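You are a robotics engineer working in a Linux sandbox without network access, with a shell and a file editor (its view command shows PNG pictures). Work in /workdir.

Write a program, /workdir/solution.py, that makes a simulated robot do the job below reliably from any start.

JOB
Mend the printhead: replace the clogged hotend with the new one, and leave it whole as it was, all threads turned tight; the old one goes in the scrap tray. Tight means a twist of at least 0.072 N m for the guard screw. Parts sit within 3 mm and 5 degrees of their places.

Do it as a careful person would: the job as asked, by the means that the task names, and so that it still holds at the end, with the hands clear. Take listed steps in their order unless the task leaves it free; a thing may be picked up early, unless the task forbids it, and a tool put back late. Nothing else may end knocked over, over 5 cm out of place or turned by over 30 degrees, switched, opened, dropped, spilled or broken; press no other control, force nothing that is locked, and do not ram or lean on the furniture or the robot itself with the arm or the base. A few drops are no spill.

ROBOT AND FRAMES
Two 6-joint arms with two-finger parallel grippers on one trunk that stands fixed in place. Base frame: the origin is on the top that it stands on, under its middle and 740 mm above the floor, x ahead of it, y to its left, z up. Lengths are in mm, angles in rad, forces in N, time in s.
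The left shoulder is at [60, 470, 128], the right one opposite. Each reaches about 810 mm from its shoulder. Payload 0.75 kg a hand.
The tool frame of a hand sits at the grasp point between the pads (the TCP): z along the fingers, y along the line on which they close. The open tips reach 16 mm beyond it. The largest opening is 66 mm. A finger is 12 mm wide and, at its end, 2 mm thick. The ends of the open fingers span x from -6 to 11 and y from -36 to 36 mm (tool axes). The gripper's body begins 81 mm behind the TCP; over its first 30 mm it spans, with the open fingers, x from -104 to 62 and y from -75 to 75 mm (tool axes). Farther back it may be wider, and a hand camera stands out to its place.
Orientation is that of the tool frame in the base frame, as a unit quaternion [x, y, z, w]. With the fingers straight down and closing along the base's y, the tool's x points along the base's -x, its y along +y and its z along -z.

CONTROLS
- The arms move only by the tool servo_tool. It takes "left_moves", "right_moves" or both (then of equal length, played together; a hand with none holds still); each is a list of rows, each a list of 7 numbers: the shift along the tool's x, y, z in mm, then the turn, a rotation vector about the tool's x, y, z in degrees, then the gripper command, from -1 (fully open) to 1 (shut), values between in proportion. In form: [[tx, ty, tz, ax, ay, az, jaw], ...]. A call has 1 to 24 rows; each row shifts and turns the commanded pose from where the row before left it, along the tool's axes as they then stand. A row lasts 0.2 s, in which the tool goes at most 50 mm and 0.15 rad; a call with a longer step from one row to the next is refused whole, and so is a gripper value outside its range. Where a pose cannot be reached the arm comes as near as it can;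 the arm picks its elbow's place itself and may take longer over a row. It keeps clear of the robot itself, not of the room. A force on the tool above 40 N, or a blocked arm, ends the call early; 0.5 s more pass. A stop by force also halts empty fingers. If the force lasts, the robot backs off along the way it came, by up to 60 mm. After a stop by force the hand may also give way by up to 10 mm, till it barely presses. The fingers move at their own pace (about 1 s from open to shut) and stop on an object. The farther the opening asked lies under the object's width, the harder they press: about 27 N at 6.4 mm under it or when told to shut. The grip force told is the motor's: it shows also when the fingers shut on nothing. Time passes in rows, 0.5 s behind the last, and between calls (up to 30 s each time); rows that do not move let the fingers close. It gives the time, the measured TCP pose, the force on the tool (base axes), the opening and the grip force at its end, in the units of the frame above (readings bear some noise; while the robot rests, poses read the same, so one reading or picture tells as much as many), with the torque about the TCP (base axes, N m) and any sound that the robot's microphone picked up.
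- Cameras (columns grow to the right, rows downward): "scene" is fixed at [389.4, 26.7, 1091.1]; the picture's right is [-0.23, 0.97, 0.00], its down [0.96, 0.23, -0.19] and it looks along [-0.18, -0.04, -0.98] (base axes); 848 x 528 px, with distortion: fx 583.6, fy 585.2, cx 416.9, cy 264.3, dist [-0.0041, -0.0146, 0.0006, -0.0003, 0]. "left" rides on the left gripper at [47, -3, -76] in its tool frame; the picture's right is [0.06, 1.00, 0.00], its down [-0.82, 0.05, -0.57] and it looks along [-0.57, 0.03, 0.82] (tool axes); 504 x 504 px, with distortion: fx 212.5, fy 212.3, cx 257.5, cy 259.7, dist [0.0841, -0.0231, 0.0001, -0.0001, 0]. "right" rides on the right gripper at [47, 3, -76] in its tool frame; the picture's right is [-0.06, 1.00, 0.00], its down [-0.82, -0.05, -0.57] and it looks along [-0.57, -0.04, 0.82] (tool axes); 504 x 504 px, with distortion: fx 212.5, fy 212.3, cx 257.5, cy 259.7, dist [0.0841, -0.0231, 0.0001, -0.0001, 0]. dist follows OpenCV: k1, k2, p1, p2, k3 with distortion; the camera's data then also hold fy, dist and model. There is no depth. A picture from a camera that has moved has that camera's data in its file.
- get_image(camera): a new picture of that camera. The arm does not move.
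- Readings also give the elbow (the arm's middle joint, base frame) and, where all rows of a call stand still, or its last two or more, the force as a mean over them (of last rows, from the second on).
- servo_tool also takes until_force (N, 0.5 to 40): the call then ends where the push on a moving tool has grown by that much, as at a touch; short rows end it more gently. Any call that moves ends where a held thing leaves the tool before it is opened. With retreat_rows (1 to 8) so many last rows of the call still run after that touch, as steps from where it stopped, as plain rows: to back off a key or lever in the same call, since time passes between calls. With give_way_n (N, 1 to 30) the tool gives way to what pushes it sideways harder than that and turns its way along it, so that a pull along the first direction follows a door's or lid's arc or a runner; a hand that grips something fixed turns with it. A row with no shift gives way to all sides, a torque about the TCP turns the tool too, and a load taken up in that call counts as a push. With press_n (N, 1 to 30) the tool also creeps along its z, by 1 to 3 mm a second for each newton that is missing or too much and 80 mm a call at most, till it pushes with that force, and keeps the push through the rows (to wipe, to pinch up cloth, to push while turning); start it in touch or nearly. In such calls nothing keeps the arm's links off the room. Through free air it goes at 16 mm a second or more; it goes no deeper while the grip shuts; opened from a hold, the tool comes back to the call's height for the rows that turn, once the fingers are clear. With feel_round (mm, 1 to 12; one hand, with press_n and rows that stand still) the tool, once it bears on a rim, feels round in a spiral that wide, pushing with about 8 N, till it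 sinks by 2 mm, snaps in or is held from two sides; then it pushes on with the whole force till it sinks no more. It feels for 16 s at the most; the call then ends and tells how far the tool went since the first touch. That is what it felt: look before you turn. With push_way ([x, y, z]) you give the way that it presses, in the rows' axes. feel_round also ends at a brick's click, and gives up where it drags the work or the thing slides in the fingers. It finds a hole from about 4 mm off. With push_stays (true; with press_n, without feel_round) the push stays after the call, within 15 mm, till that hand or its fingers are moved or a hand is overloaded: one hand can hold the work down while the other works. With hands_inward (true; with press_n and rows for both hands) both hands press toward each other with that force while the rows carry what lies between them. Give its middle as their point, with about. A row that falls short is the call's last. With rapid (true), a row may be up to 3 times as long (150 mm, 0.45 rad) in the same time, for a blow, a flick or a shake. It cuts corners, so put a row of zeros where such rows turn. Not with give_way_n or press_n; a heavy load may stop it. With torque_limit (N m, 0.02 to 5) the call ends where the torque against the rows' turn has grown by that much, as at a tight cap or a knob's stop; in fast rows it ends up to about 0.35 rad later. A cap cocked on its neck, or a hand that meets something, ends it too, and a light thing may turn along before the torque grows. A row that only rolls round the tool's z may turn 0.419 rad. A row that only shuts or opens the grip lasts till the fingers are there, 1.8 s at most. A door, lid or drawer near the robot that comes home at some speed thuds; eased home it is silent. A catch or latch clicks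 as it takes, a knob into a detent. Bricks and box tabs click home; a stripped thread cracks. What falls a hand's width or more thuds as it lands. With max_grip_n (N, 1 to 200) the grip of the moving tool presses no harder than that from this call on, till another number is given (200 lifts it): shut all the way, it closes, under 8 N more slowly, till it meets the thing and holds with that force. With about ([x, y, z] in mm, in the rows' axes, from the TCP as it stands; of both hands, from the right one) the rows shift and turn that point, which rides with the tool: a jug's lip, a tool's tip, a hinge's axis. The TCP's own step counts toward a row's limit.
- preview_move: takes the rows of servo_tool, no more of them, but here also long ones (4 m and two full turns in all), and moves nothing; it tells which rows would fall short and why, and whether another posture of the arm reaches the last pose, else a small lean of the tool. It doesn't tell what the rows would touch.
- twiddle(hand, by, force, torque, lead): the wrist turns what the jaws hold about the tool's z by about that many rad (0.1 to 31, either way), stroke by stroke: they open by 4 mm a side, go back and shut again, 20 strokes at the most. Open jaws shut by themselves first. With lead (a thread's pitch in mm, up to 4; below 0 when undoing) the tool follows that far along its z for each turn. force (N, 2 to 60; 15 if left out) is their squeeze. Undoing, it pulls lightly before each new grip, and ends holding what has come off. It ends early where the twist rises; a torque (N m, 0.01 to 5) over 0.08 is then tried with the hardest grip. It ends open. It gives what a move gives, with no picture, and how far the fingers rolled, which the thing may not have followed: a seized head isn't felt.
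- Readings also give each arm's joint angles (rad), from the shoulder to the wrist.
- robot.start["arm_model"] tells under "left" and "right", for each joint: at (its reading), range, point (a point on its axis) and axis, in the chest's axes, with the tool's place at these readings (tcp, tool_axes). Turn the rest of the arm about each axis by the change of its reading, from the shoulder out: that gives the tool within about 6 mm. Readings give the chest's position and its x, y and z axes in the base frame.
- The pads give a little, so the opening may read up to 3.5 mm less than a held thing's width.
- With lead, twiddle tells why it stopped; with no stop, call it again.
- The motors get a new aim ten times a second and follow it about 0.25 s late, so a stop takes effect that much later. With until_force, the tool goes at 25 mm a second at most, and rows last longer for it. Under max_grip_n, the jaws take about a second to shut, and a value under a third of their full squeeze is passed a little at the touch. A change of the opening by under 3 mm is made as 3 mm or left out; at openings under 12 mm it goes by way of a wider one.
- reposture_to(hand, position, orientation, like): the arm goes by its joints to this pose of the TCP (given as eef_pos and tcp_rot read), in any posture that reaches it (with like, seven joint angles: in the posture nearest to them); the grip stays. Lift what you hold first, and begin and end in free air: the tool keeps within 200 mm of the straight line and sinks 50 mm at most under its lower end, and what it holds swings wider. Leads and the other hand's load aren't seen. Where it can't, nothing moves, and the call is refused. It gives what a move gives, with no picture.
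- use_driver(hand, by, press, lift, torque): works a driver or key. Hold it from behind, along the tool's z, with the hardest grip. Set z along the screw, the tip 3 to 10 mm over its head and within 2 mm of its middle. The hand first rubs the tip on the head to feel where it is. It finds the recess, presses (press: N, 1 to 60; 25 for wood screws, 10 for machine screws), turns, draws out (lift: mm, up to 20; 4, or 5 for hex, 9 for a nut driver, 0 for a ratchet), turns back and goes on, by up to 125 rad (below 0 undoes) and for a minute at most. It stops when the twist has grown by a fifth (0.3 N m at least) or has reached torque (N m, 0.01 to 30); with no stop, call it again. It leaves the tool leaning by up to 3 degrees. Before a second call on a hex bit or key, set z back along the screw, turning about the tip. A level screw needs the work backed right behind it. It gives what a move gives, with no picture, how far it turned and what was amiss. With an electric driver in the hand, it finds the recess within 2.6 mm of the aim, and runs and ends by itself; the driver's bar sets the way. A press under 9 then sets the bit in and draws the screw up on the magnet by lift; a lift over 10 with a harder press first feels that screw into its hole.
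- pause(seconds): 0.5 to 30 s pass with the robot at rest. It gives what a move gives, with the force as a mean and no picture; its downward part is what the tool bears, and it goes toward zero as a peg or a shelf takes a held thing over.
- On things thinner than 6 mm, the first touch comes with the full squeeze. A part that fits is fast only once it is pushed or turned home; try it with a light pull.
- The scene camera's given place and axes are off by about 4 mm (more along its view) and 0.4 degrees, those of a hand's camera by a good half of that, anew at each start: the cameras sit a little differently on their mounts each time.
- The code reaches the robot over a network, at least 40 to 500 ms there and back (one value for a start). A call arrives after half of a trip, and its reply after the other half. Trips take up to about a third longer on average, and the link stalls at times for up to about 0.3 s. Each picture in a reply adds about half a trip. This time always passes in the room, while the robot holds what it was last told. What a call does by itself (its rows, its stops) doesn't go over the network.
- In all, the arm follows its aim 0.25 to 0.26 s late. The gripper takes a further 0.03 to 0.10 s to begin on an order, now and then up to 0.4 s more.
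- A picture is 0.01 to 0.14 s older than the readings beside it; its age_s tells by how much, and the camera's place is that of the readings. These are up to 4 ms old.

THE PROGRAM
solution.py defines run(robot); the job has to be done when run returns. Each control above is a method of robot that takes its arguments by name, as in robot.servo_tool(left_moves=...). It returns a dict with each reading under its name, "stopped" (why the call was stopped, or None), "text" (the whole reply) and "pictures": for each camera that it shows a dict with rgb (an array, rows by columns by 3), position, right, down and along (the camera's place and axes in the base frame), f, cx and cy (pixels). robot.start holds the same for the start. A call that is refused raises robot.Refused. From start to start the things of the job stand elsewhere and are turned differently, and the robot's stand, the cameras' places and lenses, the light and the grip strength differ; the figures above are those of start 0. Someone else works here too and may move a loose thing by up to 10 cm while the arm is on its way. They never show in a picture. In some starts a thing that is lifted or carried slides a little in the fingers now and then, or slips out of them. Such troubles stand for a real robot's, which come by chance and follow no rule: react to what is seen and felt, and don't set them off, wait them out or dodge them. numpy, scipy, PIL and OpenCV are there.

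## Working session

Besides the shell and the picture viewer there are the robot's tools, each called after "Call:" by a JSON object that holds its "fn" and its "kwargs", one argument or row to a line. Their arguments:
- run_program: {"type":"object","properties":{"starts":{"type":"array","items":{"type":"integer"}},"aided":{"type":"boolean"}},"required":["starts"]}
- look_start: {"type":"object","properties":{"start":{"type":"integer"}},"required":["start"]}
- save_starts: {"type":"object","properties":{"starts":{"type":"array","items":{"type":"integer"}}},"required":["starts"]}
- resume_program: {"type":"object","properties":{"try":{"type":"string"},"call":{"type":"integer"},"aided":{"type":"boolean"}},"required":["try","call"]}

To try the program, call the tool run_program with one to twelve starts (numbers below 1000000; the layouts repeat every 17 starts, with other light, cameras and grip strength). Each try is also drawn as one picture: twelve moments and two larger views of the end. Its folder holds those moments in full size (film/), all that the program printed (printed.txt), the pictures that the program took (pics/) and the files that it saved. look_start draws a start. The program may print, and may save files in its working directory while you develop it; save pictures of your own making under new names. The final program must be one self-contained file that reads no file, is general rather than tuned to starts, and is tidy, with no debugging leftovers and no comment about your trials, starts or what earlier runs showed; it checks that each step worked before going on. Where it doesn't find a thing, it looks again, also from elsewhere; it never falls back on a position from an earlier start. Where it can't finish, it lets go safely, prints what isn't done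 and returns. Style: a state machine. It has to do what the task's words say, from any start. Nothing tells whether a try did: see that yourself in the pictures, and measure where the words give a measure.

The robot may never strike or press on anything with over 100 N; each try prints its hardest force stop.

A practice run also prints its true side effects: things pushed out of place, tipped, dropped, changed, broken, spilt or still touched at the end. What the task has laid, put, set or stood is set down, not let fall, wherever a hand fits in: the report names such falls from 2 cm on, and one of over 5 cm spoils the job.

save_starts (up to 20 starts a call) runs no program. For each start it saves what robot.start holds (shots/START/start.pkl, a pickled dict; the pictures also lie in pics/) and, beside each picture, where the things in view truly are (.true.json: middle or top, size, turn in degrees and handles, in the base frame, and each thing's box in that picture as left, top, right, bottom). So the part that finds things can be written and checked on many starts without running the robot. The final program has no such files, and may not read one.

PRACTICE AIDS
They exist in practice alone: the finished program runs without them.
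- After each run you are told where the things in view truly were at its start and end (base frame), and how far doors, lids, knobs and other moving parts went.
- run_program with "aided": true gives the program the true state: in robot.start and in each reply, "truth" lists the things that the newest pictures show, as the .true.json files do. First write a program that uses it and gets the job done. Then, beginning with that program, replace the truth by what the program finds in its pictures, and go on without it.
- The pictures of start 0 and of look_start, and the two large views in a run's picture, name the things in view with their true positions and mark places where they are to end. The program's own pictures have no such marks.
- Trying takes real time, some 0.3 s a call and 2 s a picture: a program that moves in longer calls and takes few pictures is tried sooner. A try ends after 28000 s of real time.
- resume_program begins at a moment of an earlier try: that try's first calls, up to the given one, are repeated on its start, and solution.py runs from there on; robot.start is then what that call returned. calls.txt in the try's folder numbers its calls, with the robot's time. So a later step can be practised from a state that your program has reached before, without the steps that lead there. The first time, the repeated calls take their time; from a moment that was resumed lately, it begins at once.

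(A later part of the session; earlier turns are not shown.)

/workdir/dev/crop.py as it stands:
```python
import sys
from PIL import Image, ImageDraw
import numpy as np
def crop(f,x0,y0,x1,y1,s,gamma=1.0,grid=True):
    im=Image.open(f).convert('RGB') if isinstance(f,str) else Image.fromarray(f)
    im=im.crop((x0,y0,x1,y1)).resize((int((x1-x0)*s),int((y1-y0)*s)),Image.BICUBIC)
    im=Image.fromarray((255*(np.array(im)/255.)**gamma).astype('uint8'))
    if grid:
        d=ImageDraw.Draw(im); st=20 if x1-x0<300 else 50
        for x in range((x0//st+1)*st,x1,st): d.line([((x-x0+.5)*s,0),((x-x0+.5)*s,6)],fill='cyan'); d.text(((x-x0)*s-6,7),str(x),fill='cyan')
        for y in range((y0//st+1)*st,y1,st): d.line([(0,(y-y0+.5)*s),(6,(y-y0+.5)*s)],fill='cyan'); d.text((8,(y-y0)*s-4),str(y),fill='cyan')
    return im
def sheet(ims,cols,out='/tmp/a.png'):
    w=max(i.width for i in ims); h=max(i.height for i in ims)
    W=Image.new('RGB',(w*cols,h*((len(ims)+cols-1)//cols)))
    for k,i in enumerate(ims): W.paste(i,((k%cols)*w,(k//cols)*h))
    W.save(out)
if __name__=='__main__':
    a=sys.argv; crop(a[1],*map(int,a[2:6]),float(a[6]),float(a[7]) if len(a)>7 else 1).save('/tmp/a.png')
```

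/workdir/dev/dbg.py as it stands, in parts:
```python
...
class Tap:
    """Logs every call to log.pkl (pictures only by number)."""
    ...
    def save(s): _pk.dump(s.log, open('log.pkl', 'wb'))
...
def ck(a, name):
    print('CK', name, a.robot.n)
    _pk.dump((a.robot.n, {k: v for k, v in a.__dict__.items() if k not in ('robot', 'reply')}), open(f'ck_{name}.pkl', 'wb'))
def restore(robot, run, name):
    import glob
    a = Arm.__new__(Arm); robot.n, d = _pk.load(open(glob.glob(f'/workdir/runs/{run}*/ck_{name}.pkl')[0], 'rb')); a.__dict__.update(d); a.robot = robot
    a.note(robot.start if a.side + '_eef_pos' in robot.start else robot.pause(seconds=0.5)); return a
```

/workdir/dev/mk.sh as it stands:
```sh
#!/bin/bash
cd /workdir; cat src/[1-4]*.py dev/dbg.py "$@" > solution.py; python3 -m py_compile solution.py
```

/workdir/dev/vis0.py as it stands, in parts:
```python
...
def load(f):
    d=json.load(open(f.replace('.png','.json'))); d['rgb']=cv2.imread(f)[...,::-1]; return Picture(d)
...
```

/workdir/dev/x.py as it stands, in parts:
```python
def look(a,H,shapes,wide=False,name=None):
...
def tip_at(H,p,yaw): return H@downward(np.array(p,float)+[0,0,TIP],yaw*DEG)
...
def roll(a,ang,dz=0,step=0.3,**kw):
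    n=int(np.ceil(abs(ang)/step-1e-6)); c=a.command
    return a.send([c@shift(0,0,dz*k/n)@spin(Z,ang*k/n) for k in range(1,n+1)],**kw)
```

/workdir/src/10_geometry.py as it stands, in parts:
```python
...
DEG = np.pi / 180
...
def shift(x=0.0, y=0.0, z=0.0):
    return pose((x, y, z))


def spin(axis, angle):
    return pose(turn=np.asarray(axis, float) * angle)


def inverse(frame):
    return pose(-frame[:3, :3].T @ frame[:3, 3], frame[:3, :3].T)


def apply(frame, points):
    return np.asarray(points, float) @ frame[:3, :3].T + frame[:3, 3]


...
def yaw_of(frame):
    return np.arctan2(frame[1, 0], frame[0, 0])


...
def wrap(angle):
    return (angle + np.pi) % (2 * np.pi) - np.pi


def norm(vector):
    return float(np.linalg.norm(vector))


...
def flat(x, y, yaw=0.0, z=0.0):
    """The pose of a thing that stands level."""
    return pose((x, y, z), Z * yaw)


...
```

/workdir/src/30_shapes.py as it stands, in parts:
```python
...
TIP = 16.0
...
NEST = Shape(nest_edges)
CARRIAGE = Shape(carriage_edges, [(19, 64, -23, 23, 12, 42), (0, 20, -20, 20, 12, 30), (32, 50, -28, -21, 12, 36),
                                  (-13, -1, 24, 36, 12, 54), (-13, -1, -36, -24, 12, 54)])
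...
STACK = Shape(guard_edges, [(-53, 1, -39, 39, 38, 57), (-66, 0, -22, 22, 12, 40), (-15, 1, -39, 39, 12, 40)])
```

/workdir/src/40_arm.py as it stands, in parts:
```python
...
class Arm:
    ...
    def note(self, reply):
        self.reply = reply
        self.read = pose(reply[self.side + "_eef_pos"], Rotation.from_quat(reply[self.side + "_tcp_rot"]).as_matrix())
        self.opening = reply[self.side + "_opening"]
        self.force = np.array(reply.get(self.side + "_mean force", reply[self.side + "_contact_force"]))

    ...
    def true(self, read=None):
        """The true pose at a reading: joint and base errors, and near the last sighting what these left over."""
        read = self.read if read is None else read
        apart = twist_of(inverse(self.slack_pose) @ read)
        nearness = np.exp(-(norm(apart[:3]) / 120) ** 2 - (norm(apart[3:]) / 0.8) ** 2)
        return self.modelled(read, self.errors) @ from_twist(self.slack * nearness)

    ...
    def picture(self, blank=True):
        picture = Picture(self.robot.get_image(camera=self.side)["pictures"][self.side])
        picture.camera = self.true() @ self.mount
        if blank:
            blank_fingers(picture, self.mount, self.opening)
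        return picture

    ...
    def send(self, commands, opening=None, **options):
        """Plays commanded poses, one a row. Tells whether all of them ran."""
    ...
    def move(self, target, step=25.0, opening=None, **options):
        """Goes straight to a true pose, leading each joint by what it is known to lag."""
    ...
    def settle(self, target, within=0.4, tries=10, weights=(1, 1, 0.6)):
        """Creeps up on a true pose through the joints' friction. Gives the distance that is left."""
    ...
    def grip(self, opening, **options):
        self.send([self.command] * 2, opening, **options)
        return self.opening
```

Call:
{"fn": "resume_program", "kwargs": {
  "try": "007_start2",
  "call": 26,
  "aided": true
}}

```text
start 2: the program ran to its end; ended at 139 s after 64 calls; force stops 0; side effects: ph screw0 is still touched; picture: runs/009_start2/film.png
truly, at the start (base frame, mm): new hotend middle [41.0, -123.0, 11.0], turned -133.0 degrees; neck clamp middle [181.0, 70.0, 35.0], turned -90.0 degrees; fan duct middle [162.0, 70.0, 29.0], turned -90.0 degrees; small fan middle [159.0, 70.0, 49.0], turned -90.0 degrees; fan guard middle [162.0, 70.0, 53.0], turned -90.0 degrees; guard screw middle [181.0, 40.0, 54.0], turned -90.0 degrees; clogged hotend middle [156.0, 70.0, 23.0], turned -90.0 degrees; scrap tray top [68.0, -275.0, 4.0], turned -90.0 degrees; electric cross screwdriver middle [247.0, -191.0, 159.0], turned -111.0 degrees; cross screwdriver middle [276.0, -113.0, 101.0], turned -111.0 degrees; way bar (green end pushed in: it drives in; red: o middle [252.0, -193.0, 108.0], slid to -5.0 (shut -5.0, open 5.0); leaflet middle [482.0, 96.0, 133.0], turned -84.0 degrees; tool block middle [261.0, -151.0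, 35.0], turned -111.0 degrees; printhead carriage middle [188.0, 70.0, 30.0], turned -90.0 degrees; scrap tray middle [68.0, -275.0, 13.0], turned -90.0 degrees
truly, at the end (base frame, mm): new hotend middle [41.0, -123.0, 11.0], turned -133.0 degrees; neck clamp middle [181.0, 70.0, 35.0], turned -90.0 degrees; fan duct middle [162.0, 70.0, 29.0], turned -90.0 degrees; small fan middle [159.0, 70.0, 49.0], turned -90.0 degrees; fan guard middle [162.0, 70.0, 53.0], turned -90.0 degrees; guard screw middle [181.0, 100.0, 54.0], turned -97.0 degrees; guard screw middle [181.0, 40.0, 54.0], turned -90.0 degrees; clogged hotend middle [156.0, 70.0, 23.0], turned -90.0 degrees; scrap tray top [68.0, -275.0, 4.0], turned -90.0 degrees; printhead carriage middle [188.0, 70.0, 30.0], turned -90.0 degrees; electric cross screwdriver middle [247.0, -191.0, 159.0], turned -111.0 degrees; cross screwdriver middle [276.0, -113.0, 101.0], turned -111.0 degrees; way bar (green end pushed in: it drives in; red: o middle [252.0, -193.0, 108.0], slid to -5.0 (shut -5.0, open 5.0); screw block middle [48.0, 240.0, 7.0], turned -90.0 degrees; tool block middle [261.0, -151.0, 35.0], turned -111.0 degrees; leaflet middle [482.0, 96.0, 133.0], turned -84.0 degrees
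truly, parts that move: way bar (green end pushed in: it drives in; red: o slides from -5 (shut) to 5 (open) mm: -5 at the start, -5 to -5 on the way, -5 at the end
L 0.02 wrist -67 screw -51.0 -109.0 stopped in row 19 (left hand): the torque grew by the amount asked; the commanded pose is now the measured one None 7.3 [-0.06, -0.13, -0.23]
L 0.04 wrist -44 screw -70.0 -100.0 stopped in row 13 (left hand): the torque grew by the amount asked; the commanded pose is now the measured one None 7.3 [-0.13, -0.06, -0.23]
L 0.06 wrist -95 screw -55.0 -113.0 None None 7.3 [0.06, -0.05, 0.18]
L 0.08 wrist -18 screw -96.0 -109.0 stopped in row 6 (left hand): the torque grew by the amount asked; the commanded pose is now the measured one None 7.5 [-0.11, -0.03, -0.19]
L 0.1 wrist -95 screw -58.0 -112.0 None None 7.3 [0.13, 0.1, 0.23]
L 0.13 wrist -96 screw -96.0 -115.0 None None 7.3 [-0.03, -0.1, 0.16]
```

```bash
cd /workdir && cat runs/005_start2/printed.txt | cut -c1-300 | head -60; tail -30 runs/005_start2/solution.py
```

```text
True [ 0.01 -0.65 -4.9 ]
[4] look [-2.88  3.19  0.28 -1.62 -0.69  1.36] +- [0.19 0.31 0.19 0.14 0.09 0.07] [83 16 58] [94 16 58]
[6] look [ 1.45  0.78 -0.03 -0.11 -0.27  0.07] +- [0.22 0.22 0.19 0.12 0.11 0.07] [86 16 51] [100  16  51]
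[8] look [ 2.09  0.72 -0.23  0.14 -0.27  0.04] +- [0.24 0.23 0.16 0.14 0.13 0.07] [72 16 55] [82 16 58]
[-0.    0.   -0.   -0.02  0.02 -0.02  1.06 -0.89 -0.02  0.   -0.   -0.  ]
settle 0.3215211803120371 4
[14] at: t=21 tip [-6.71 30.07 79.98] z [-0.1   0.23] yaw 90.0 F [-1.2  0.2 -1.1] Tz -0.08 op 19.8 0.1  
[15] look [ 0.58 -0.13 -0.04 -0.08  0.1   0.01] +- [0.21 0.18 0.22 0.12 0.14 0.08] [75  0 36] [80  0 38]
[15] seen: t=21 tip [-6.82 30.67 80.02] z [-0.02  0.33] yaw 90.0 F [-1.2  0.2 -1.1] Tz -0.08 op 19.8 0.1  
settle 0.32060730395869613 4
[21] at: t=26 tip [-6.91 30.   65.5 ] z [-0.04 -0.  ] yaw 90.1 F [ 1.3 -6.1  0.8] Tz 0.07 op 19.8 0.0  
[22] look [ 0.28 -0.08  0.91 -0.09  0.04  0.07] +- [0.16 0.14 0.19 0.11 0.12 0.09] [72  0 35] [81  0 36]
[22] seen: t=26 tip [-6.96 30.29 64.59] z [0.05 0.04] yaw 90.0 F [ 1.3 -6.1  0.8] Tz 0.07 op 19.8 0.0  
settle 0.365836869278288 3
[27] at: t=31 tip [-6.67 30.22 57.81] z [0.12 0.12] yaw 90.0 F [-1.3  3.4 -0.1] Tz 0.05 op 19.8 0.1  
[28] look [-0.45  0.04 -0.66  0.1  -0.04 -0.03] +- [0.15 0.13 0.21 0.1  0.12 0.07] [73  0 31] [79  0 35]
[28] seen: t=31 tip [-6.66 29.76 58.47] z [0.02 0.08] yaw 90.0 F [-1.3  3.4 -0.1] Tz 0.05 op 19.8 0.1  
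settle 0.36240476587838666 9
[38] look [ 0.24  0.06  0.01  0.05 -0.05 -0.06] +- [0.16 0.13 0.21 0.1  0.14 0.07] [76  0 31] [79  0 34]
[38] seen: t=38 tip [-6.84 30.65 57.98] z [-0.12  0.27] yaw 90.1 F [-0.7  1.9 -2.6] Tz 0.0 op 19.8 0.0  
[39] grip: t=40 tip [-7.07 30.33 57.97] z [-0.2   0.19] yaw 90.3 F [-0.1 -0.3 -0.7] Tz 0.02 op 7.8 32.6  
[40] look [ 0.28  0.12 -0.47  0.06 -0.12  0.19] +- [0.17 0.19 0.21 0.13 0.14 0.08] [68  0 22] [77  0 24]
clock: 114.6
left_eef_pos: [178.2, 92.4, 74.0]
left_tcp_rot: [0.799, -0.601, -0.006, 0.03]
left_contact_force: [-1.6, 0.7, 0.2]
left_mean force: [-0.83, -0.01, 0.25]
left_ft_torque: [-0.05, -0.09, 0.07]
left_opening: 65.8
left_gripper_force: 0.1
left_joint angles: [1.237, 0.218, 0.0, 1.819, 0.066, 1.082, 3.058]
left_elbow: [100.0, 354.0, 407.8]
right_eef_pos: [316.8, -156.6, 275.2]
right_tcp_rot: [-0.004, 1.0, -0.009, -0.007]
right_contact_force: [0.5, -0.2, 0.2]
right_mean force: [-0.02, -0.19, -0.02]
right_ft_torque: [0.01, 0.02, 0.0]
right_opening: 66.0
right_gripper_force: 0.0
right_joint angles: [0.885, 0.195, 0.0, 1.161, 0.0, 1.81, 0.876]
right_elbow: [134.2, -379.9, 410.9]
chest position: [-0.1, 0.0, 127.9]
chest axes: [[1.0, 0.0, 0.0], [0.0, 1.0, 0.0], [0.0, 0.0, 1.0]]
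fingers rolled: -3.002
strokes: 4
[41] tw: t=115 tip [-7.09 26.42 57.62] z [-2.08 -0.88] yaw -75.6 F [-0.8 -0.   0.2] Tz 0.07 op 65.8 0.1  
[42] look [ 2.42 -0.79  0.21 -0.36 -0.41  0.3 ] +- [0.09 0.1  0.12 0.09 0.09 0.06] [32 16 46] [36 16 51]
[42] seen: t=115 tip [-5.86 24.35 57.4 ] z [-2.53 -0.57] yaw -76.0 F [-0.8 -0.   0.2] Tz 0.07 op 65.8 0.1  
clock: 179.6
left_eef_pos: [184.6, 90.1, 73.6]
left_tcp_rot: [0.805, -0.593, -0.013, 0.034]
left_contact_force: [0.5, 2.2, 2.4]
left_mean force: [0.06, 1.8, 1.72]
left_ft_torque: [-0.07, -0.09, -0.13]
left_opening: 0.0
left_gripper_force: 25.9
left_joint angles: [1.218, 0.234, 0.0, 1.798, 0.079, 1.0
[43] tw: t=180 tip [ 0.19 22.16 56.98] z [-3.46 -0.49] yaw -74.8 F [0.1 1.8 1.7] Tz -0.13 op 0.0 25.9 the grip shut on nothing 
[44] look [ 0.18  0.12  0.62  0.03 -0.03 -0.17] +- [0.09 0.12 0.16 0.11 0.1  0.06] [48 16 29] [54 16 36]
[44] seen: t=180 tip [ 0.09 21.96 56.36] z [-3.44 -0.45] yaw -74.7 F [0.1 1.8 1.7] Tz -0.13 op 0.0 25.9 the grip shut on nothing 
    if name: overlay(pic,scene(f.x),name)
    a.sighted(T0@from_twist(f.x),f.covariance)
    return pic
def tip_at(H,p,yaw): return H@downward(np.array(p,float)+[0,0,TIP],yaw*DEG)
def go(a,T):
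    R=a.reading_for(T); q0=a.joints(a.read); q1=a.joints(R)
    if abs(q1[5]-q0[5])>2: 
        a.move(a.true(a.forward((q0+q1)/2)))
    a.move(T)
def setup(robot,H,side='left'):
    a=Arm(robot,side)
    go(a,tip_at(H,(10,30,190),180)); m=a.mount; print(a.calibrate_camera(),a.mount[:3,3]-m[:3,3])
    S=[NEST,CARRIAGE,STACK]
    go(a,tip_at(H,(0,0,130),180)); look(a,H,S,True,'o1.png')
    go(a,tip_at(H,(0,0,110),90)); look(a,H,S,True)
    go(a,tip_at(H,(0,0,100),0)); look(a,H,S,True)
    print(a.errors)
    return a,S
def run(robot):
    robot=Tap(robot); H=flat(188,70)
    try:
        a,S=setup(robot,H)
        for z in (80,66,58):
            T=tip_at(H,(-7,30,z),90); go(a,T) if z>70 else a.move(T,opening=20); a.grip(20); n=robot.n; print('settle',a.settle(T),robot.n-n); say(a,'at',H); look(a,H,S,name=f'o{z}.png'); say(a,'seen',H)
        n=robot.n; print('settle',a.settle(T),robot.n-n); look(a,H,S); say(a,'seen',H)
        a.grip(0); say(a,'grip',H); look(a,H,S,name='og.png')
        pickle_state=(a.errors,a.mount,a.lag,a.sightings); _pk.dump(pickle_state,open('state.pkl','wb'))
        for i in range(3):
            r=robot.twiddle(hand='left',by=-2*np.pi,force=30,lead=-0.8); a.note(r); a.command=a.read; print(r['text'] if i==0 else r['text'][:300]); say(a,'tw',H); look(a,H,S,name=f'ot{i}.png'); say(a,'seen',H)
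    finally: robot.save()
```

```bash
cd /workdir && cat > dev/e6.py <<'E'
def run(robot):
    robot=Tap(robot); H=flat(188,70)
    try:
        a=restore(robot,'007','g0')
        def sy(): return [t['yaw'] for t in a.reply['truth'] if t['name']=='guard screw' and t['centre'][1]>70][0]
        a.grip(17); a.picture()
        T=tip_at(H,(-7,30,58),110)
        for st in (4,12,22):
          for L in (.03,.06,.09,.12,.16):
            a.move(T); a.settle(T,0.5); a.grip(0)
            y0=yaw_of(a.true())/DEG; s0=sy()
            ok=roll(a,(48 if st<20 else 88)*DEG,step=(st+.001)*DEG,torque_limit=L)
            print('step',st,'L',L,'wrist',round(wrap(yaw_of(a.true())-y0*DEG)/DEG),'screw',s0,sy(),(a.reply['stopped'] or '')[:18],a.reply.get('sound'),a.opening,a.reply['left_ft_torque'][2])
            a.grip(17)
        for st in (4,12):
          for L in (.02,.03,.06):
            a.move(T); a.grip(17)
            ok=roll(a,48*DEG,step=(st+.001)*DEG,torque_limit=L)
            print('open step',st,'L',L,(a.reply['stopped'] or '')[:18])
    finally: robot.save()
E
dev/mk.sh dev/x.py dev/e6.py
```

```text
(no output)
```

Call:
{"fn": "resume_program", "kwargs": {
  "try": "007_start2",
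  "call": 26,
  "aided": true
}}

```text
start 2: the program ran to its end; ended at 258 s after 166 calls; force stops 0; side effects: none; picture: runs/010_start2/film.png
truly, at the start (base frame, mm): new hotend middle [41.0, -123.0, 11.0], turned -133.0 degrees; neck clamp middle [181.0, 70.0, 35.0], turned -90.0 degrees; fan duct middle [162.0, 70.0, 29.0], turned -90.0 degrees; small fan middle [159.0, 70.0, 49.0], turned -90.0 degrees; fan guard middle [162.0, 70.0, 53.0], turned -90.0 degrees; guard screw middle [181.0, 40.0, 54.0], turned -90.0 degrees; clogged hotend middle [156.0, 70.0, 23.0], turned -90.0 degrees; scrap tray top [68.0, -275.0, 4.0], turned -90.0 degrees; electric cross screwdriver middle [247.0, -191.0, 159.0], turned -111.0 degrees; cross screwdriver middle [276.0, -113.0, 101.0], turned -111.0 degrees; way bar (green end pushed in: it drives in; red: o middle [252.0, -193.0, 108.0], slid to -5.0 (shut -5.0, open 5.0); leaflet middle [482.0, 96.0, 133.0], turned -84.0 degrees; tool block middle [261.0, -151.0, 35.0], turned -111.0 degrees; printhead carriage middle [188.0, 70.0, 30.0], turned -90.0 degrees; scrap tray middle [68.0, -275.0, 13.0], turned -90.0 degrees
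truly, at the end (base frame, mm): new hotend middle [41.0, -123.0, 11.0], turned -133.0 degrees; neck clamp middle [181.0, 70.0, 35.0], turned -90.0 degrees; fan duct middle [161.0, 70.0, 29.0], turned -90.0 degrees; small fan middle [158.0, 70.0, 49.0], turned -90.0 degrees; fan guard middle [162.0, 70.0, 53.0], turned -90.0 degrees; guard screw middle [181.0, 100.0, 54.0], turned -122.0 degrees; guard screw middle [181.0, 40.0, 54.0], turned -90.0 degrees; clogged hotend middle [156.0, 70.0, 23.0], turned -90.0 degrees; scrap tray top [68.0, -275.0, 4.0], turned -90.0 degrees; printhead carriage middle [188.0, 70.0, 30.0], turned -90.0 degrees; electric cross screwdriver middle [247.0, -191.0, 159.0], turned -111.0 degrees; cross screwdriver middle [276.0, -113.0, 101.0], turned -111.0 degrees; way bar (green end pushed in: it drives in; red: o middle [252.0, -193.0, 108.0], slid to -5.0 (shut -5.0, open 5.0); tool block middle [261.0, -151.0, 35.0], turned -111.0 degrees; leaflet middle [482.0, 96.0, 133.0], turned -84.0 degrees; scrap tray middle [68.0, -275.0, 13.0], turned -90.0 degrees
truly, parts that move: way bar (green end pushed in: it drives in; red: o slides from -5 (shut) to 5 (open) mm: -5 at the start, -5 to -5 on the way, -5 at the end
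step 4 L 0.03 wrist -18 screw -90.0 -107.0 stopped in row 6 ( None 7.3 -0.22
step 4 L 0.06 wrist -47 screw -107.0 -110.0  None 7.8 0.21
step 4 L 0.09 wrist -47 screw -110.0 -113.0  None 7.8 0.19
step 4 L 0.12 wrist -47 screw -113.0 -116.0  None 7.8 0.2
step 4 L 0.16 wrist -47 screw -116.0 -117.0  None 7.8 0.22
step 12 L 0.03 wrist -28 screw -117.0 -117.0 stopped in row 3 ( None 7.3 -0.17
step 12 L 0.06 wrist -28 screw -117.0 -118.0 stopped in row 3 ( None 7.3 -0.2
step 12 L 0.09 wrist -47 screw -118.0 -119.0  None 7.8 0.19
step 12 L 0.12 wrist -48 screw -119.0 -119.0  None 7.8 0.21
step 12 L 0.16 wrist -47 screw -119.0 -120.0  None 7.8 0.21
step 22 L 0.03 wrist -57 screw -120.0 -120.0 stopped in row 4 ( None 7.5 -0.16
step 22 L 0.06 wrist -87 screw -120.0 -121.0 stopped in row 4 ( None 7.3 -0.12
step 22 L 0.09 wrist -87 screw -121.0 -121.0  None 7.3 0.31
step 22 L 0.12 wrist -87 screw -122.0 -122.0  None 7.5 0.22
step 22 L 0.16 wrist -87 screw -122.0 -122.0  None 5.7 0.1
open step 4 L 0.02 
open step 4 L 0.03 
open step 4 L 0.06 
open step 12 L 0.02 
open step 12 L 0.03 
open step 12 L 0.06
```

```bash
cd /workdir && cat > dev/e6.py <<'E'
def run(robot):
    robot=Tap(robot); H=flat(188,70)
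    try:
        a=restore(robot,'007','g0'); S=[NEST,CARRIAGE,STACK]
        def sy(): return [t['yaw'] for t in a.reply['truth'] if t['name']=='guard screw' and t['centre'][1]>70][0]
        a.grip(17); a.picture()
        for dx,z in ((0,58),(0,58),(0,57.0),(0,56),(3.8,58),(3.8,57),(2,57),(6,57)):
          T=tip_at(H,(-7,30,z),110)@shift(-dx,0,0)
          a.move(T); a.settle(T,0.4); look(a,H,S)
          for L in (.06,.09,.12):
            a.move(T); a.settle(T,0.4); a.grip(0,max_grip_n=200); op=a.opening
            y0=yaw_of(a.true())/DEG; s0=sy(); c=a.command
            ok=a.send([c@shift(dx,0,0)@spin(Z,k*8*DEG)@shift(-dx,0,0) for k in range(1,6)],torque_limit=L)
            print(dx,z,'L',L,'wrist',round(wrap(yaw_of(a.true())-y0*DEG)/DEG),'screw',s0,sy(),(a.reply['stopped'] or '')[:18],a.reply.get('sound'),op,a.opening,a.reply['left_ft_torque'][2],apply(inverse(H)@a.true(),[dx,0,TIP]))
            a.grip(17)
            if ok: break
        T=tip_at(H,(-7,30,57.5),110); a.move(T); a.settle(T,0.4); ck(a,'s')
        r=robot.twiddle(hand='left',by=1.5,force=60,torque=0.1,lead=0.8); a.note(r); print(sy(),r['stopped'],r['text'][-200:])
    finally: robot.save()
E
dev/mk.sh dev/x.py dev/e6.py
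```

```text
(no output)
```

Call:
{"fn": "resume_program", "kwargs": {
  "try": "007_start2",
  "call": 26,
  "aided": true
}}

```text
start 2: the program ran to its end; ended at 232 s after 191 calls; force stops 0; side effects: none; picture: runs/011_start2/film.png
truly, at the start (base frame, mm): new hotend middle [41.0, -123.0, 11.0], turned -133.0 degrees; neck clamp middle [181.0, 70.0, 35.0], turned -90.0 degrees; fan duct middle [162.0, 70.0, 29.0], turned -90.0 degrees; small fan middle [159.0, 70.0, 49.0], turned -90.0 degrees; fan guard middle [162.0, 70.0, 53.0], turned -90.0 degrees; guard screw middle [181.0, 40.0, 54.0], turned -90.0 degrees; clogged hotend middle [156.0, 70.0, 23.0], turned -90.0 degrees; scrap tray top [68.0, -275.0, 4.0], turned -90.0 degrees; electric cross screwdriver middle [247.0, -191.0, 159.0], turned -111.0 degrees; cross screwdriver middle [276.0, -113.0, 101.0], turned -111.0 degrees; way bar (green end pushed in: it drives in; red: o middle [252.0, -193.0, 108.0], slid to -5.0 (shut -5.0, open 5.0); leaflet middle [482.0, 96.0, 133.0], turned -84.0 degrees; tool block middle [261.0, -151.0, 35.0], turned -111.0 degrees; printhead carriage middle [188.0, 70.0, 30.0], turned -90.0 degrees; scrap tray middle [68.0, -275.0, 13.0], turned -90.0 degrees
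truly, at the end (base frame, mm): new hotend middle [41.0, -123.0, 11.0], turned -133.0 degrees; neck clamp middle [180.0, 70.0, 35.0], turned -90.0 degrees; fan duct middle [161.0, 70.0, 29.0], turned -90.0 degrees; small fan middle [158.0, 70.0, 49.0], turned -90.0 degrees; fan guard middle [162.0, 70.0, 53.0], turned -90.0 degrees; guard screw middle [181.0, 100.0, 54.0], turned -147.0 degrees; clogged hotend middle [156.0, 70.0, 23.0], turned -90.0 degrees; scrap tray top [68.0, -275.0, 4.0], turned -90.0 degrees; printhead carriage middle [188.0, 70.0, 30.0], turned -90.0 degrees; electric cross screwdriver middle [247.0, -191.0, 159.0], turned -111.0 degrees; cross screwdriver middle [276.0, -113.0, 101.0], turned -111.0 degrees; way bar (green end pushed in: it drives in; red: o middle [252.0, -193.0, 108.0], slid to -5.0 (shut -5.0, open 5.0); electric cross screwdriver shaft middle [246.0, -191.0, 55.0], turned to -0.0 degrees (shut 0.0, open 360.0); tool block middle [261.0, -151.0, 35.0], turned -111.0 degrees; leaflet middle [482.0, 96.0, 133.0], turned -84.0 degrees; scrap tray middle [68.0, -275.0, 13.0], turned -90.0 degrees
truly, parts that move: way bar (green end pushed in: it drives in; red: o slides from -5 (shut) to 5 (open) mm: -5 at the start, -5 to -5 on the way, -5 at the end; electric cross screwdriver shaft turns from 0 (shut) to 360 (open) degrees: -0 at the start, -0 to -0 on the way, -0 at the end
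[38] look [-0.09  0.12  0.33 -0.05  0.    0.11] +- [0.12 0.11 0.16 0.1  0.1  0.07] [77  0 33] [83  0 34]
0 58 L 0.06 wrist -18 screw -90.0 -108.0 stopped in row 3 ( None 7.3 7.3 -0.18 [-6.93 30.18 57.7 ]
0 58 L 0.09 wrist -39 screw -108.0 -111.0  None 7.3 7.8 0.18 [-6.55 30.36 58.36]
[62] look [-0.63 -0.18 -0.25 -0.13 -0.1  -0.1 ] +- [0.13 0.15 0.17 0.11 0.11 0.07] [78  0 31] [84  0 35]
0 58 L 0.06 wrist -39 screw -111.0 -112.0  None 7.5 7.5 0.19 [-6.56 31.35 57.63]
[88] look [0.27 0.12 0.12 0.16 0.16 0.11] +- [0.12 0.13 0.18 0.11 0.11 0.08] [77  0 33] [83  0 34]
0 57.0 L 0.06 wrist -39 screw -112.0 -114.0  None 7.5 7.8 0.08 [-6.99 29.85 57.52]
[105] look [ 0.17  0.11 -0.01 -0.02  0.03  0.06] +- [0.12 0.12 0.17 0.1  0.1  0.07] [77  0 35] [84  0 35]
0 56 L 0.06 wrist -39 screw -113.0 -147.0  None 7.8 7.8 0.17 [-7.54 29.3  56.53]
[131] look [ 0.21  0.67 -0.06  0.14 -0.12 -0.05] +- [0.12 0.11 0.16 0.1  0.11 0.07] [76  0 35] [84  0 35]
3.8 58 L 0.06 wrist -20 screw -147.0 -147.0 stopped in row 4 ( None 7.3 7.5 -0.18 [-6.25 30.53 57.63]
3.8 58 L 0.09 wrist -40 screw -147.0 -147.0  None 7.3 7.3 0.13 [-7.57 28.15 58.43]
[158] look [-0.2  -0.49  0.16 -0.08  0.1  -0.01] +- [0.11 0.11 0.16 0.1  0.1  0.07] [78  0 35] [84  0 35]
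3.8 57 L 0.06 wrist -19 screw -147.0 -147.0 stopped in row 3 ( None 7.3 7.5 -0.14 [-6.86 29.89 57.59]
3.8 57 L 0.09 wrist -39 screw -147.0 -147.0  None 7.8 7.8 0.16 [-6.67 30.63 56.89]
[183] look [-0.23 -0.28 -0.02  0.01  0.02 -0.03] +- [0.12 0.12 0.16 0.1  0.1  0.07] [75  0 34] [84  0 35]
2 57 L 0.06 wrist -39 screw -147.0 -147.0  None 7.8 7.3 0.21 [-6.98 29.7  57.52]
[195] look [ 0.12  0.04 -0.01 -0.02  0.03  0.02] +- [0.11 0.11 0.15 0.1  0.1  0.07] [80  0 35] [88  0 36]
6 57 L 0.06 wrist -39 screw -147.0 -148.0  None 7.8 7.8 0.2 [-6.83 30.65 56.75]
CK s 216
-147.0 the twist at the wrist rose to the torque asked for  411.0]
chest position: [-0.1, 0.0, 127.9]
chest axes: [[1.0, 0.0, 0.0], [0.0, 1.0, 0.0], [0.0, 0.0, 1.0]]
fingers rolled: 0.454
strokes: 2
stopped: the twist at the wrist rose to the torque asked for
```

```bash
cd /workdir && cat > dev/lay.py <<'E'
import json,glob,numpy as np
def layout(s):
    out={}
    for f in glob.glob(f'/workdir/shots/{s}/pics/*.true.json'):
        d=json.load(open(f)); d=d if isinstance(d,list) else d['things']
        for t in d:
            if 'centre' in t: out.setdefault(t['name'][:22],t)
    return out
if __name__=='__main__':
  for s in range(17):
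    L=layout(s); c=L['printhead carriage']; C=np.array(c['centre'][:2]); sg=np.sign(C[1])
    near=np.array([60,470*sg]); far=np.array([60,-470*sg])
    u=-1 if c['yaw']>0 else 1
    S=[C+[-7*u,d] for d in (30,-30)]
    def dd(n):
        if n not in L: return '-'
        p=np.array(L[n]['centre'][:2]); return '%s y%d N%d F%d'%(p.astype(int),L[n].get('yaw',0),np.linalg.norm(p-near),np.linalg.norm(p-far))
    wb=[t for k,t in L.items() if k.startswith('way')]
    print(s,C,'scr N',[int(np.linalg.norm(p-near)) for p in S],'F',[int(np.linalg.norm(p-far)) for p in S],'| E',dd('electric cross screwdr'),'| M',dd('cross screwdriver'),'| bar',wb and wb[0]['now'])
E
python3 dev/lay.py; python3 - <<'E'
import sys; sys.path.insert(0,'/workdir/dev')
from lay import *
for s in range(17):
    L=layout(s)
    print(s,' '.join('%s(%d,%d,y%d)'%(n[:7],*L[n]['centre'][:2],L[n]['yaw']) for n in ('new hotend','scrap tray','tool block','leaflet','screw block') if n in L))
E
```

```text
0 [ 112. -170.] scr N [335, 276] F [612, 672] | E [ 81 223] y66 N693 F247 | M - | bar []
1 [138. 120.] scr N [327, 386] F [624, 564] | E [ 277 -250] y-103 N751 F309 | M [ 296 -169] y-103 N681 F382 | bar -5.0
2 [188.  70.] scr N [389, 446] F [582, 524] | E [ 247 -191] y-111 N686 F335 | M [ 276 -113] y-111 N621 F417 | bar -5.0
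3 [  62. -120.] scr N [380, 320] F [560, 620] | E [-22 270] y87 N744 F216 | M [-26 187] y87 N662 F295 | bar []
4 [ 88. 170.] scr N [270, 330] F [670, 610] | E [ 195 -162] y-92 N646 F336 | M - | bar -5.0
5 [188.  70.] scr N [389, 446] F [582, 524] | E [ 338 -288] y-12 N807 F332 | M [ 286 -221] y-53 N727 F336 | bar -5.0
6 [138.  70.] scr N [376, 435] F [574, 514] | E [ 148 -243] y-94 N718 F243 | M [ 152 -160] y-94 N636 F323 | bar -5.0
7 [188.  70.] scr N [389, 446] F [582, 524] | E [ 324 -303] y-79 N816 F312 | M [ 307 -222] y-79 N734 F350 | bar -5.0
8 [138. 120.] scr N [327, 386] F [624, 564] | E [ 169 -211] y-76 N689 F281 | M [ 148 -131] y-76 N607 F350 | bar []
9 [188.  70.] scr N [389, 446] F [582, 524] | E [ 190 -260] y-88 N741 F246 | M [ 186 -177] y-88 N659 F318 | bar -5.0
10 [188.  70.] scr N [389, 446] F [582, 524] | E [ 251 -211] y-54 N707 F321 | M [ 201 -145] y-54 N630 F354 | bar -5.0
11 [138.  70.] scr N [376, 435] F [574, 514] | E [ 233 -321] y-101 N809 F228 | M [ 248 -239] y-101 N733 F297 | bar []
12 [188. 120.] scr N [342, 398] F [631, 572] | E [ 254 -184] y-97 N682 F345 | M [ 263 -101] y-97 N606 F421 | bar -5.0
13 [188.  70.] scr N [389, 446] F [582, 524] | E [ 182 -283] y-89 N762 F223 | M [ 180 -200] y-89 N680 F295 | bar -5.0
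14 [188.  70.] scr N [389, 446] F [582, 524] | E [ 221 -320] y-109 N806 F220 | M [ 247 -241] y-109 N735 F295 | bar -5.0
15 [188.  70.] scr N [389, 446] F [582, 524] | E [ 291 -197] y-85 N705 F357 | M [ 283 -114] y-85 N625 F420 | bar -5.0
16 [138. 120.] scr N [327, 386] F [624, 564] | E [ 200 -248] y-64 N731 F262 | M [ 163 -174] y-64 N652 F313 | bar -5.0
0 new hot(114,-13,y167) scrap t(232,175,y90) screw b(252,-340,y90)
1 new hot(149,-201,y-4) scrap t(18,-225,y-90) tool bl(286,-209,y-103) leaflet(435,142,y-81) screw b(-2,290,y-90)
2 new hot(41,-123,y-133) scrap t(68,-275,y-90) tool bl(261,-151,y-111) leaflet(482,96,y-84)
3 new hot(200,10,y134) scrap t(182,225,y90) tool bl(-24,228,y87) screw b(202,-290,y90)
4 new hot(107,31,y20) tool bl(196,-120,y-92) leaflet(298,226,y-85) screw b(-52,340,y-90)
5 new hot(142,-125,y83) scrap t(68,-275,y-90) tool bl(311,-256,y-53) leaflet(491,71,y-92) screw b(48,240,y-90)
6 new hot(216,-60,y-126) tool bl(150,-201,y-94) leaflet(426,11,y-78)
7 new hot(111,-82,y61) scrap t(126,-235,y-115) tool bl(315,-262,y-79) leaflet(443,117,y-85)
8 new hot(220,-10,y38) tool bl(158,-171,y-76) leaflet(413,199,y-85)
9 new hot(234,-46,y-57) tool bl(188,-218,y-88) leaflet(442,22,y-96) screw b(48,240,y-90)
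10 new hot(274,-41,y-100) scrap t(68,-275,y-90) tool bl(225,-178,y-54) leaflet(472,17,y-86)
11 new hot(158,-55,y68) scrap t(81,-241,y-46) tool bl(240,-280,y-101) leaflet(439,102,y-83) screw b(-2,240,y-90)
12 new hot(287,-5,y114) tool bl(258,-142,y-97) leaflet(463,72,y-92)
13 new hot(212,-53,y108) scrap t(68,-275,y-90) tool bl(180,-241,y-89) leaflet(423,67,y-98) screw b(48,240,y-90)
14 new hot(202,-132,y109) tool bl(233,-280,y-109) leaflet(455,44,y-84)
15 new hot(99,-88,y-178) tool bl(286,-155,y-85) leaflet(477,-17,y-84)
16 new hot(235,4,y115) tool bl(181,-211,y-64) leaflet(394,-11,y-91) screw b(-2,290,y-90)
```

```bash
cd /workdir && python3 - <<'E'
import pickle,numpy as np
for n,k,kw,r in pickle.load(open('runs/011_start2/log.pkl','rb')):
    if 100<=n<=145 and k=='servo_tool':
        s=[(t['centre'],t['yaw']) for t in r['truth'] if t['name']=='guard screw' and t['centre'][1]>70]
        g=[t['centre'] for t in r['truth'] if t['name']=='fan guard']
        print(n,len(kw['left_moves']),kw.get('torque_limit'),r['left_eef_pos'],r['left_contact_force'],r['left_ft_torque'],r['left_opening'],r['left_gripper_force'],s,g)
E
```

```text
100 1 None [177.5, 96.2, 73.2] [-1.3, 1.8, -2.4] [-0.09, -0.03, 0.0] 17.7 0.1 [([181.0, 100.0, 54.0], -114.0)] [[162.0, 70.0, 54.0]]
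101 1 None [177.5, 96.1, 73.3] [-1.0, 1.6, -1.6] [-0.09, -0.05, -0.02] 17.7 0.0 [([181.0, 100.0, 54.0], -114.0)] [[162.0, 70.0, 53.0]]
102 1 None [177.2, 97.2, 73.8] [-2.4, 8.7, -1.1] [-0.04, -0.04, -0.02] 17.7 0.0 [([181.0, 100.0, 54.0], -114.0)] [[162.0, 70.0, 53.0]]
103 1 None [177.6, 96.1, 74.2] [0.3, 0.2, 0.8] [0.08, 0.0, -0.01] 17.7 0.0 [([181.0, 100.0, 54.0], -114.0)] [[162.0, 70.0, 53.0]]
104 1 None [177.6, 96.1, 74.1] [0.5, -1.3, 3.1] [0.02, 0.0, 0.05] 17.7 0.1 [([181.0, 100.0, 54.0], -114.0)] [[162.0, 70.0, 53.0]]
106 2 None [177.4, 96.6, 74.0] [-1.0, 2.0, -0.7] [-0.09, -0.03, 0.03] 17.7 0.0 [([181.0, 100.0, 54.0], -114.0)] [[162.0, 70.0, 53.0]]
107 1 None [177.4, 96.5, 74.0] [0.1, -1.2, 0.4] [-0.02, -0.02, 0.05] 17.7 0.1 [([181.0, 100.0, 54.0], -114.0)] [[162.0, 70.0, 53.0]]
108 1 None [177.5, 96.3, 73.8] [2.1, -5.2, 1.2] [0.09, 0.01, 0.01] 17.7 0.0 [([181.0, 100.0, 54.0], -114.0)] [[162.0, 70.0, 53.0]]
109 1 None [177.4, 96.7, 73.1] [3.1, -5.7, 4.2] [0.14, 0.05, -0.04] 17.7 0.1 [([181.0, 100.0, 54.0], -114.0)] [[162.0, 70.0, 54.0]]
110 1 None [177.4, 96.7, 73.1] [0.1, 0.0, 1.9] [-0.03, 0.0, 0.01] 17.7 0.2 [([181.0, 100.0, 54.0], -114.0)] [[162.0, 70.0, 54.0]]
111 1 None [177.4, 96.7, 73.1] [-0.4, 0.1, 2.6] [-0.02, -0.01, -0.02] 17.7 0.1 [([181.0, 100.0, 54.0], -114.0)] [[162.0, 70.0, 54.0]]
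112 1 None [177.4, 96.7, 73.1] [0.7, -0.6, 3.6] [0.14, 0.13, -0.05] 17.7 0.0 [([181.0, 100.0, 54.0], -114.0)] [[162.0, 70.0, 54.0]]
113 1 None [177.4, 96.7, 73.1] [0.9, -0.4, 4.9] [0.2, 0.1, -0.08] 17.7 0.1 [([181.0, 100.0, 54.0], -114.0)] [[162.0, 70.0, 54.0]]
114 1 None [177.4, 96.7, 73.1] [0.0, 6.0, 1.5] [-0.11, 0.01, -0.04] 17.7 0.0 [([181.0, 100.0, 54.0], -114.0)] [[162.0, 70.0, 54.0]]
115 1 None [177.3, 96.7, 73.1] [-1.1, 6.1, 3.0] [-0.11, 0.02, -0.03] 17.7 0.0 [([181.0, 100.0, 54.0], -114.0)] [[162.0, 70.0, 54.0]]
116 1 None [177.3, 96.7, 73.1] [-1.8, 5.1, 3.8] [-0.05, 0.04, 0.03] 17.7 0.1 [([181.0, 100.0, 54.0], -114.0)] [[162.0, 70.0, 54.0]]
117 2 None [177.1, 96.7, 73.1] [-2.1, 5.1, 3.4] [-0.08, 0.0, -0.02] 7.8 33.2 [([181.0, 100.0, 54.0], -113.0)] [[162.0, 70.0, 53.0]]
118 5 0.06 [177.0, 96.3, 73.0] [-1.1, 0.4, 5.5] [0.19, 0.09, 0.17] 7.8 32.6 [([181.0, 100.0, 53.0], -147.0)] [[162.0, 70.0, 54.0]]
119 2 None [176.9, 96.7, 73.1] [-0.6, 2.1, -0.5] [-0.07, -0.04, 0.01] 17.7 0.1 [([181.0, 100.0, 54.0], -147.0)] [[162.0, 70.0, 53.0]]
120 8 None [178.6, 94.7, 75.7] [-2.8, 6.9, -1.8] [-0.04, 0.07, -0.09] 17.7 0.0 [([181.0, 100.0, 54.0], -147.0)] [[162.0, 70.0, 53.0]]
121 1 None [178.1, 93.5, 76.6] [-2.0, 7.2, -1.1] [-0.1, 0.03, -0.07] 17.7 0.0 [([181.0, 100.0, 54.0], -147.0)] [[162.0, 70.0, 53.0]]
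122 1 None [178.1, 93.3, 76.7] [-2.0, 8.3, -1.1] [-0.09, 0.01, 0.01] 17.7 0.0 [([181.0, 100.0, 54.0], -147.0)] [[162.0, 70.0, 53.0]]
123 1 None [178.2, 93.2, 76.7] [-2.9, 6.0, -0.3] [-0.07, -0.05, -0.11] 17.7 0.0 [([181.0, 100.0, 54.0], -147.0)] [[162.0, 70.0, 53.0]]
124 1 None [179.2, 94.0, 76.7] [-2.0, 5.4, -0.3] [-0.08, -0.05, -0.01] 17.7 0.1 [([181.0, 100.0, 54.0], -147.0)] [[162.0, 70.0, 53.0]]
125 1 None [179.3, 93.6, 76.8] [-1.5, 6.1, 0.3] [-0.03, -0.03, -0.06] 17.7 0.1 [([181.0, 100.0, 54.0], -147.0)] [[162.0, 70.0, 53.0]]
126 1 None [179.1, 93.0, 76.6] [-0.7, 4.2, 0.2] [0.12, -0.01, 0.09] 17.7 0.0 [([181.0, 100.0, 54.0], -147.0)] [[162.0, 70.0, 53.0]]
127 1 None [179.2, 92.6, 76.4] [1.0, -1.8, 2.6] [-0.08, 0.01, -0.07] 17.7 0.1 [([181.0, 100.0, 54.0], -147.0)] [[162.0, 70.0, 53.0]]
128 1 None [179.0, 93.0, 76.3] [0.4, -0.5, 2.2] [-0.11, -0.04, -0.1] 17.7 0.2 [([181.0, 100.0, 54.0], -147.0)] [[162.0, 70.0, 53.0]]
129 1 None [177.6, 93.4, 76.1] [0.1, 3.0, 1.4] [-0.09, -0.04, 0.01] 17.7 0.0 [([181.0, 100.0, 54.0], -147.0)] [[162.0, 70.0, 53.0]]
130 1 None [177.1, 94.4, 74.5] [-1.6, 0.9, 2.1] [-0.08, -0.05, -0.09] 17.7 0.1 [([181.0, 100.0, 54.0], -147.0)] [[162.0, 70.0, 53.0]]
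132 2 None [177.8, 93.1, 76.1] [-3.1, 9.5, -0.7] [-0.06, -0.1, -0.02] 17.7 0.1 [([181.0, 100.0, 54.0], -147.0)] [[162.0, 70.0, 53.0]]
133 1 None [177.9, 93.0, 76.2] [-1.5, 8.2, -1.2] [-0.04, -0.08, -0.02] 17.7 0.0 [([181.0, 100.0, 54.0], -147.0)] [[162.0, 70.0, 53.0]]
134 1 None [177.9, 92.8, 76.3] [-2.0, 8.5, -0.9] [-0.06, -0.1, -0.03] 17.7 0.0 [([181.0, 100.0, 54.0], -147.0)] [[162.0, 70.0, 53.0]]
135 1 None [178.3, 92.4, 75.7] [-0.9, 3.6, 2.5] [0.11, -0.05, -0.01] 17.7 0.1 [([181.0, 100.0, 54.0], -147.0)] [[162.0, 70.0, 53.0]]
136 1 None [178.1, 91.8, 75.1] [0.8, -1.1, 1.9] [0.02, -0.04, -0.05] 17.7 0.1 [([181.0, 100.0, 54.0], -147.0)] [[162.0, 70.0, 53.0]]
137 1 None [177.9, 92.7, 74.5] [1.7, -7.1, -1.8] [-0.08, -0.09, -0.01] 17.7 0.0 [([181.0, 100.0, 54.0], -147.0)] [[162.0, 70.0, 53.0]]
138 2 None [178.3, 92.8, 74.5] [2.3, -5.1, -0.6] [-0.04, 0.0, -0.02] 7.3 33.1 [([181.0, 100.0, 54.0], -147.0)] [[162.0, 70.0, 53.0]]
139 5 0.06 [177.6, 93.5, 74.1] [-0.1, 4.2, 0.0] [-0.12, -0.04, -0.18] 7.5 32.8 [([181.0, 100.0, 54.0], -147.0)] [[162.0, 70.0, 53.0]]
140 2 None [177.9, 92.2, 74.0] [0.6, -2.6, 1.5] [0.1, -0.03, -0.16] 17.7 0.0 [([181.0, 100.0, 54.0], -147.0)] [[162.0, 70.0, 53.0]]
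141 5 None [177.9, 93.4, 75.1] [-1.9, 7.7, -0.5] [0.09, 0.05, -0.12] 17.7 0.1 [([181.0, 100.0, 54.0], -147.0)] [[162.0, 70.0, 53.0]]
142 1 None [177.9, 93.2, 75.2] [-0.4, 5.0, 0.3] [0.09, 0.1, -0.12] 17.7 0.0 [([181.0, 100.0, 54.0], -147.0)] [[162.0, 70.0, 53.0]]
143 1 None [178.3, 92.2, 75.1] [-0.5, 3.3, 0.5] [0.01, 0.0, -0.1] 17.7 0.0 [([181.0, 100.0, 54.0], -147.0)] [[162.0, 70.0, 53.0]]
144 1 None [178.0, 93.3, 75.5] [-2.6, 7.4, -1.2] [-0.06, -0.05, -0.05] 17.7 0.1 [([181.0, 100.0, 54.0], -147.0)] [[162.0, 70.0, 53.0]]
145 1 None [178.0, 93.1, 75.6] [-1.2, 7.5, -1.1] [-0.07, -0.08, -0.1] 17.7 0.0 [([181.0, 100.0, 54.0], -147.0)] [[162.0, 70.0, 53.0]]
```

```bash
cd /workdir && ls runs/011_start2/pics | tr '\n' ' '; python3 - <<'E'
import sys; sys.path.insert(0,'dev')
from crop import *
import glob
fs=sorted(glob.glob('runs/011_start2/pics/*left.png'))
sheet([crop(f,190,170,330,300,4,0.8) for f in (fs[-6],fs[-5],fs[-4],fs[-1])],2)
E
```

```text
034_left.json 034_left.png 046_left.json 046_left.png 074_left.json 074_left.png 105_left.json 105_left.png 125_left.json 125_left.png 154_left.json 154_left.png 185_left.json 185_left.png 213_left.json 213_left.png 226_left.json 226_left.png 
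```

View /tmp/a.png

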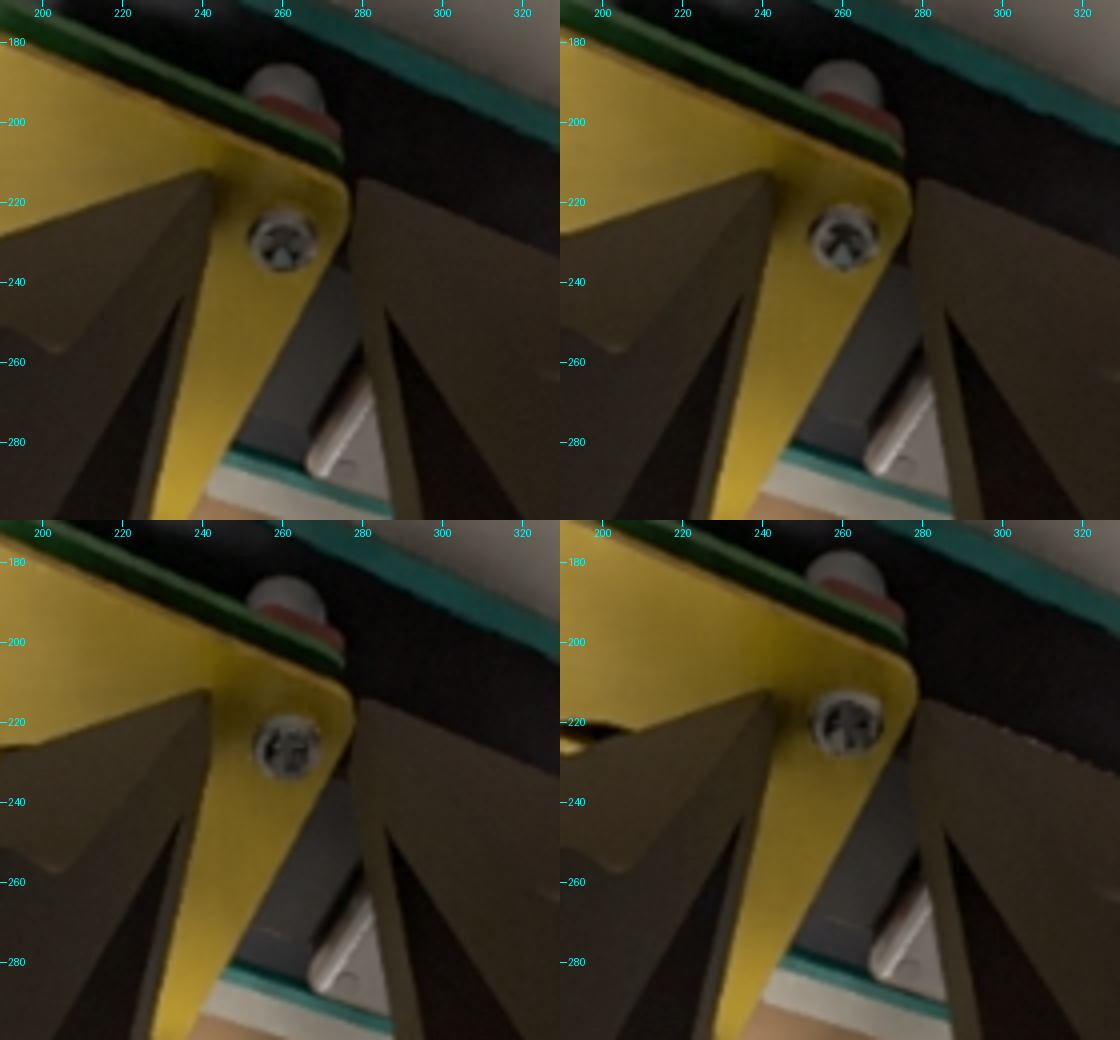

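```bash
cd /workdir && cat > dev/e6.py <<'E'
def run(robot):
    robot=Tap(robot); H=flat(188,70)
    try:
        a=restore(robot,'011','s'); S=[NEST,CARRIAGE,STACK]
        def sy(): return [t['yaw'] for t in a.reply['truth'] if t['name']=='guard screw' and t['centre'][1]>70][0]
        a.grip(17); a.picture()
        for dn,ang,L in ((0,-40,.06),(0,40,.06),(1.5,40,.06),(1.5,40,.06),(3,40,.06),(3,40,.09),(0,40,.09),(0,-40,.09),(2,-40,.09),(0,-40,.09),(0,-40,.09),(0,-40,.09),(0,40,.09),(0,40,.09),(0,40,.09),(0,40,.09)):
            T=tip_at(H,(-7,30,57.7),110)
            a.move(T@shift(0,0,-1.5)); a.move(T); a.settle(T,0.4)
            if dn: a.send([a.command@shift(0,0,dn+1)])
            a.grip(0); op=a.opening; f0=a.force[2]
            y0=yaw_of(a.true())/DEG; s0=sy(); c=a.command
            ok=roll(a,ang*DEG,step=8.01*DEG,torque_limit=L)
            print('dn',dn,'L',L,'wrist',round(wrap(yaw_of(a.true())-y0*DEG)/DEG),'screw',s0,sy(),(a.reply['stopped'] or '')[:18],a.reply.get('sound'),op,a.opening,'Tz',a.reply['left_ft_torque'][2],'Fz',f0,a.force[2],apply(inverse(H)@a.true(),[0,0,TIP]))
            a.grip(17)
    finally: robot.save()
E
dev/mk.sh dev/x.py dev/e6.py
```

```text
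(no output)
```

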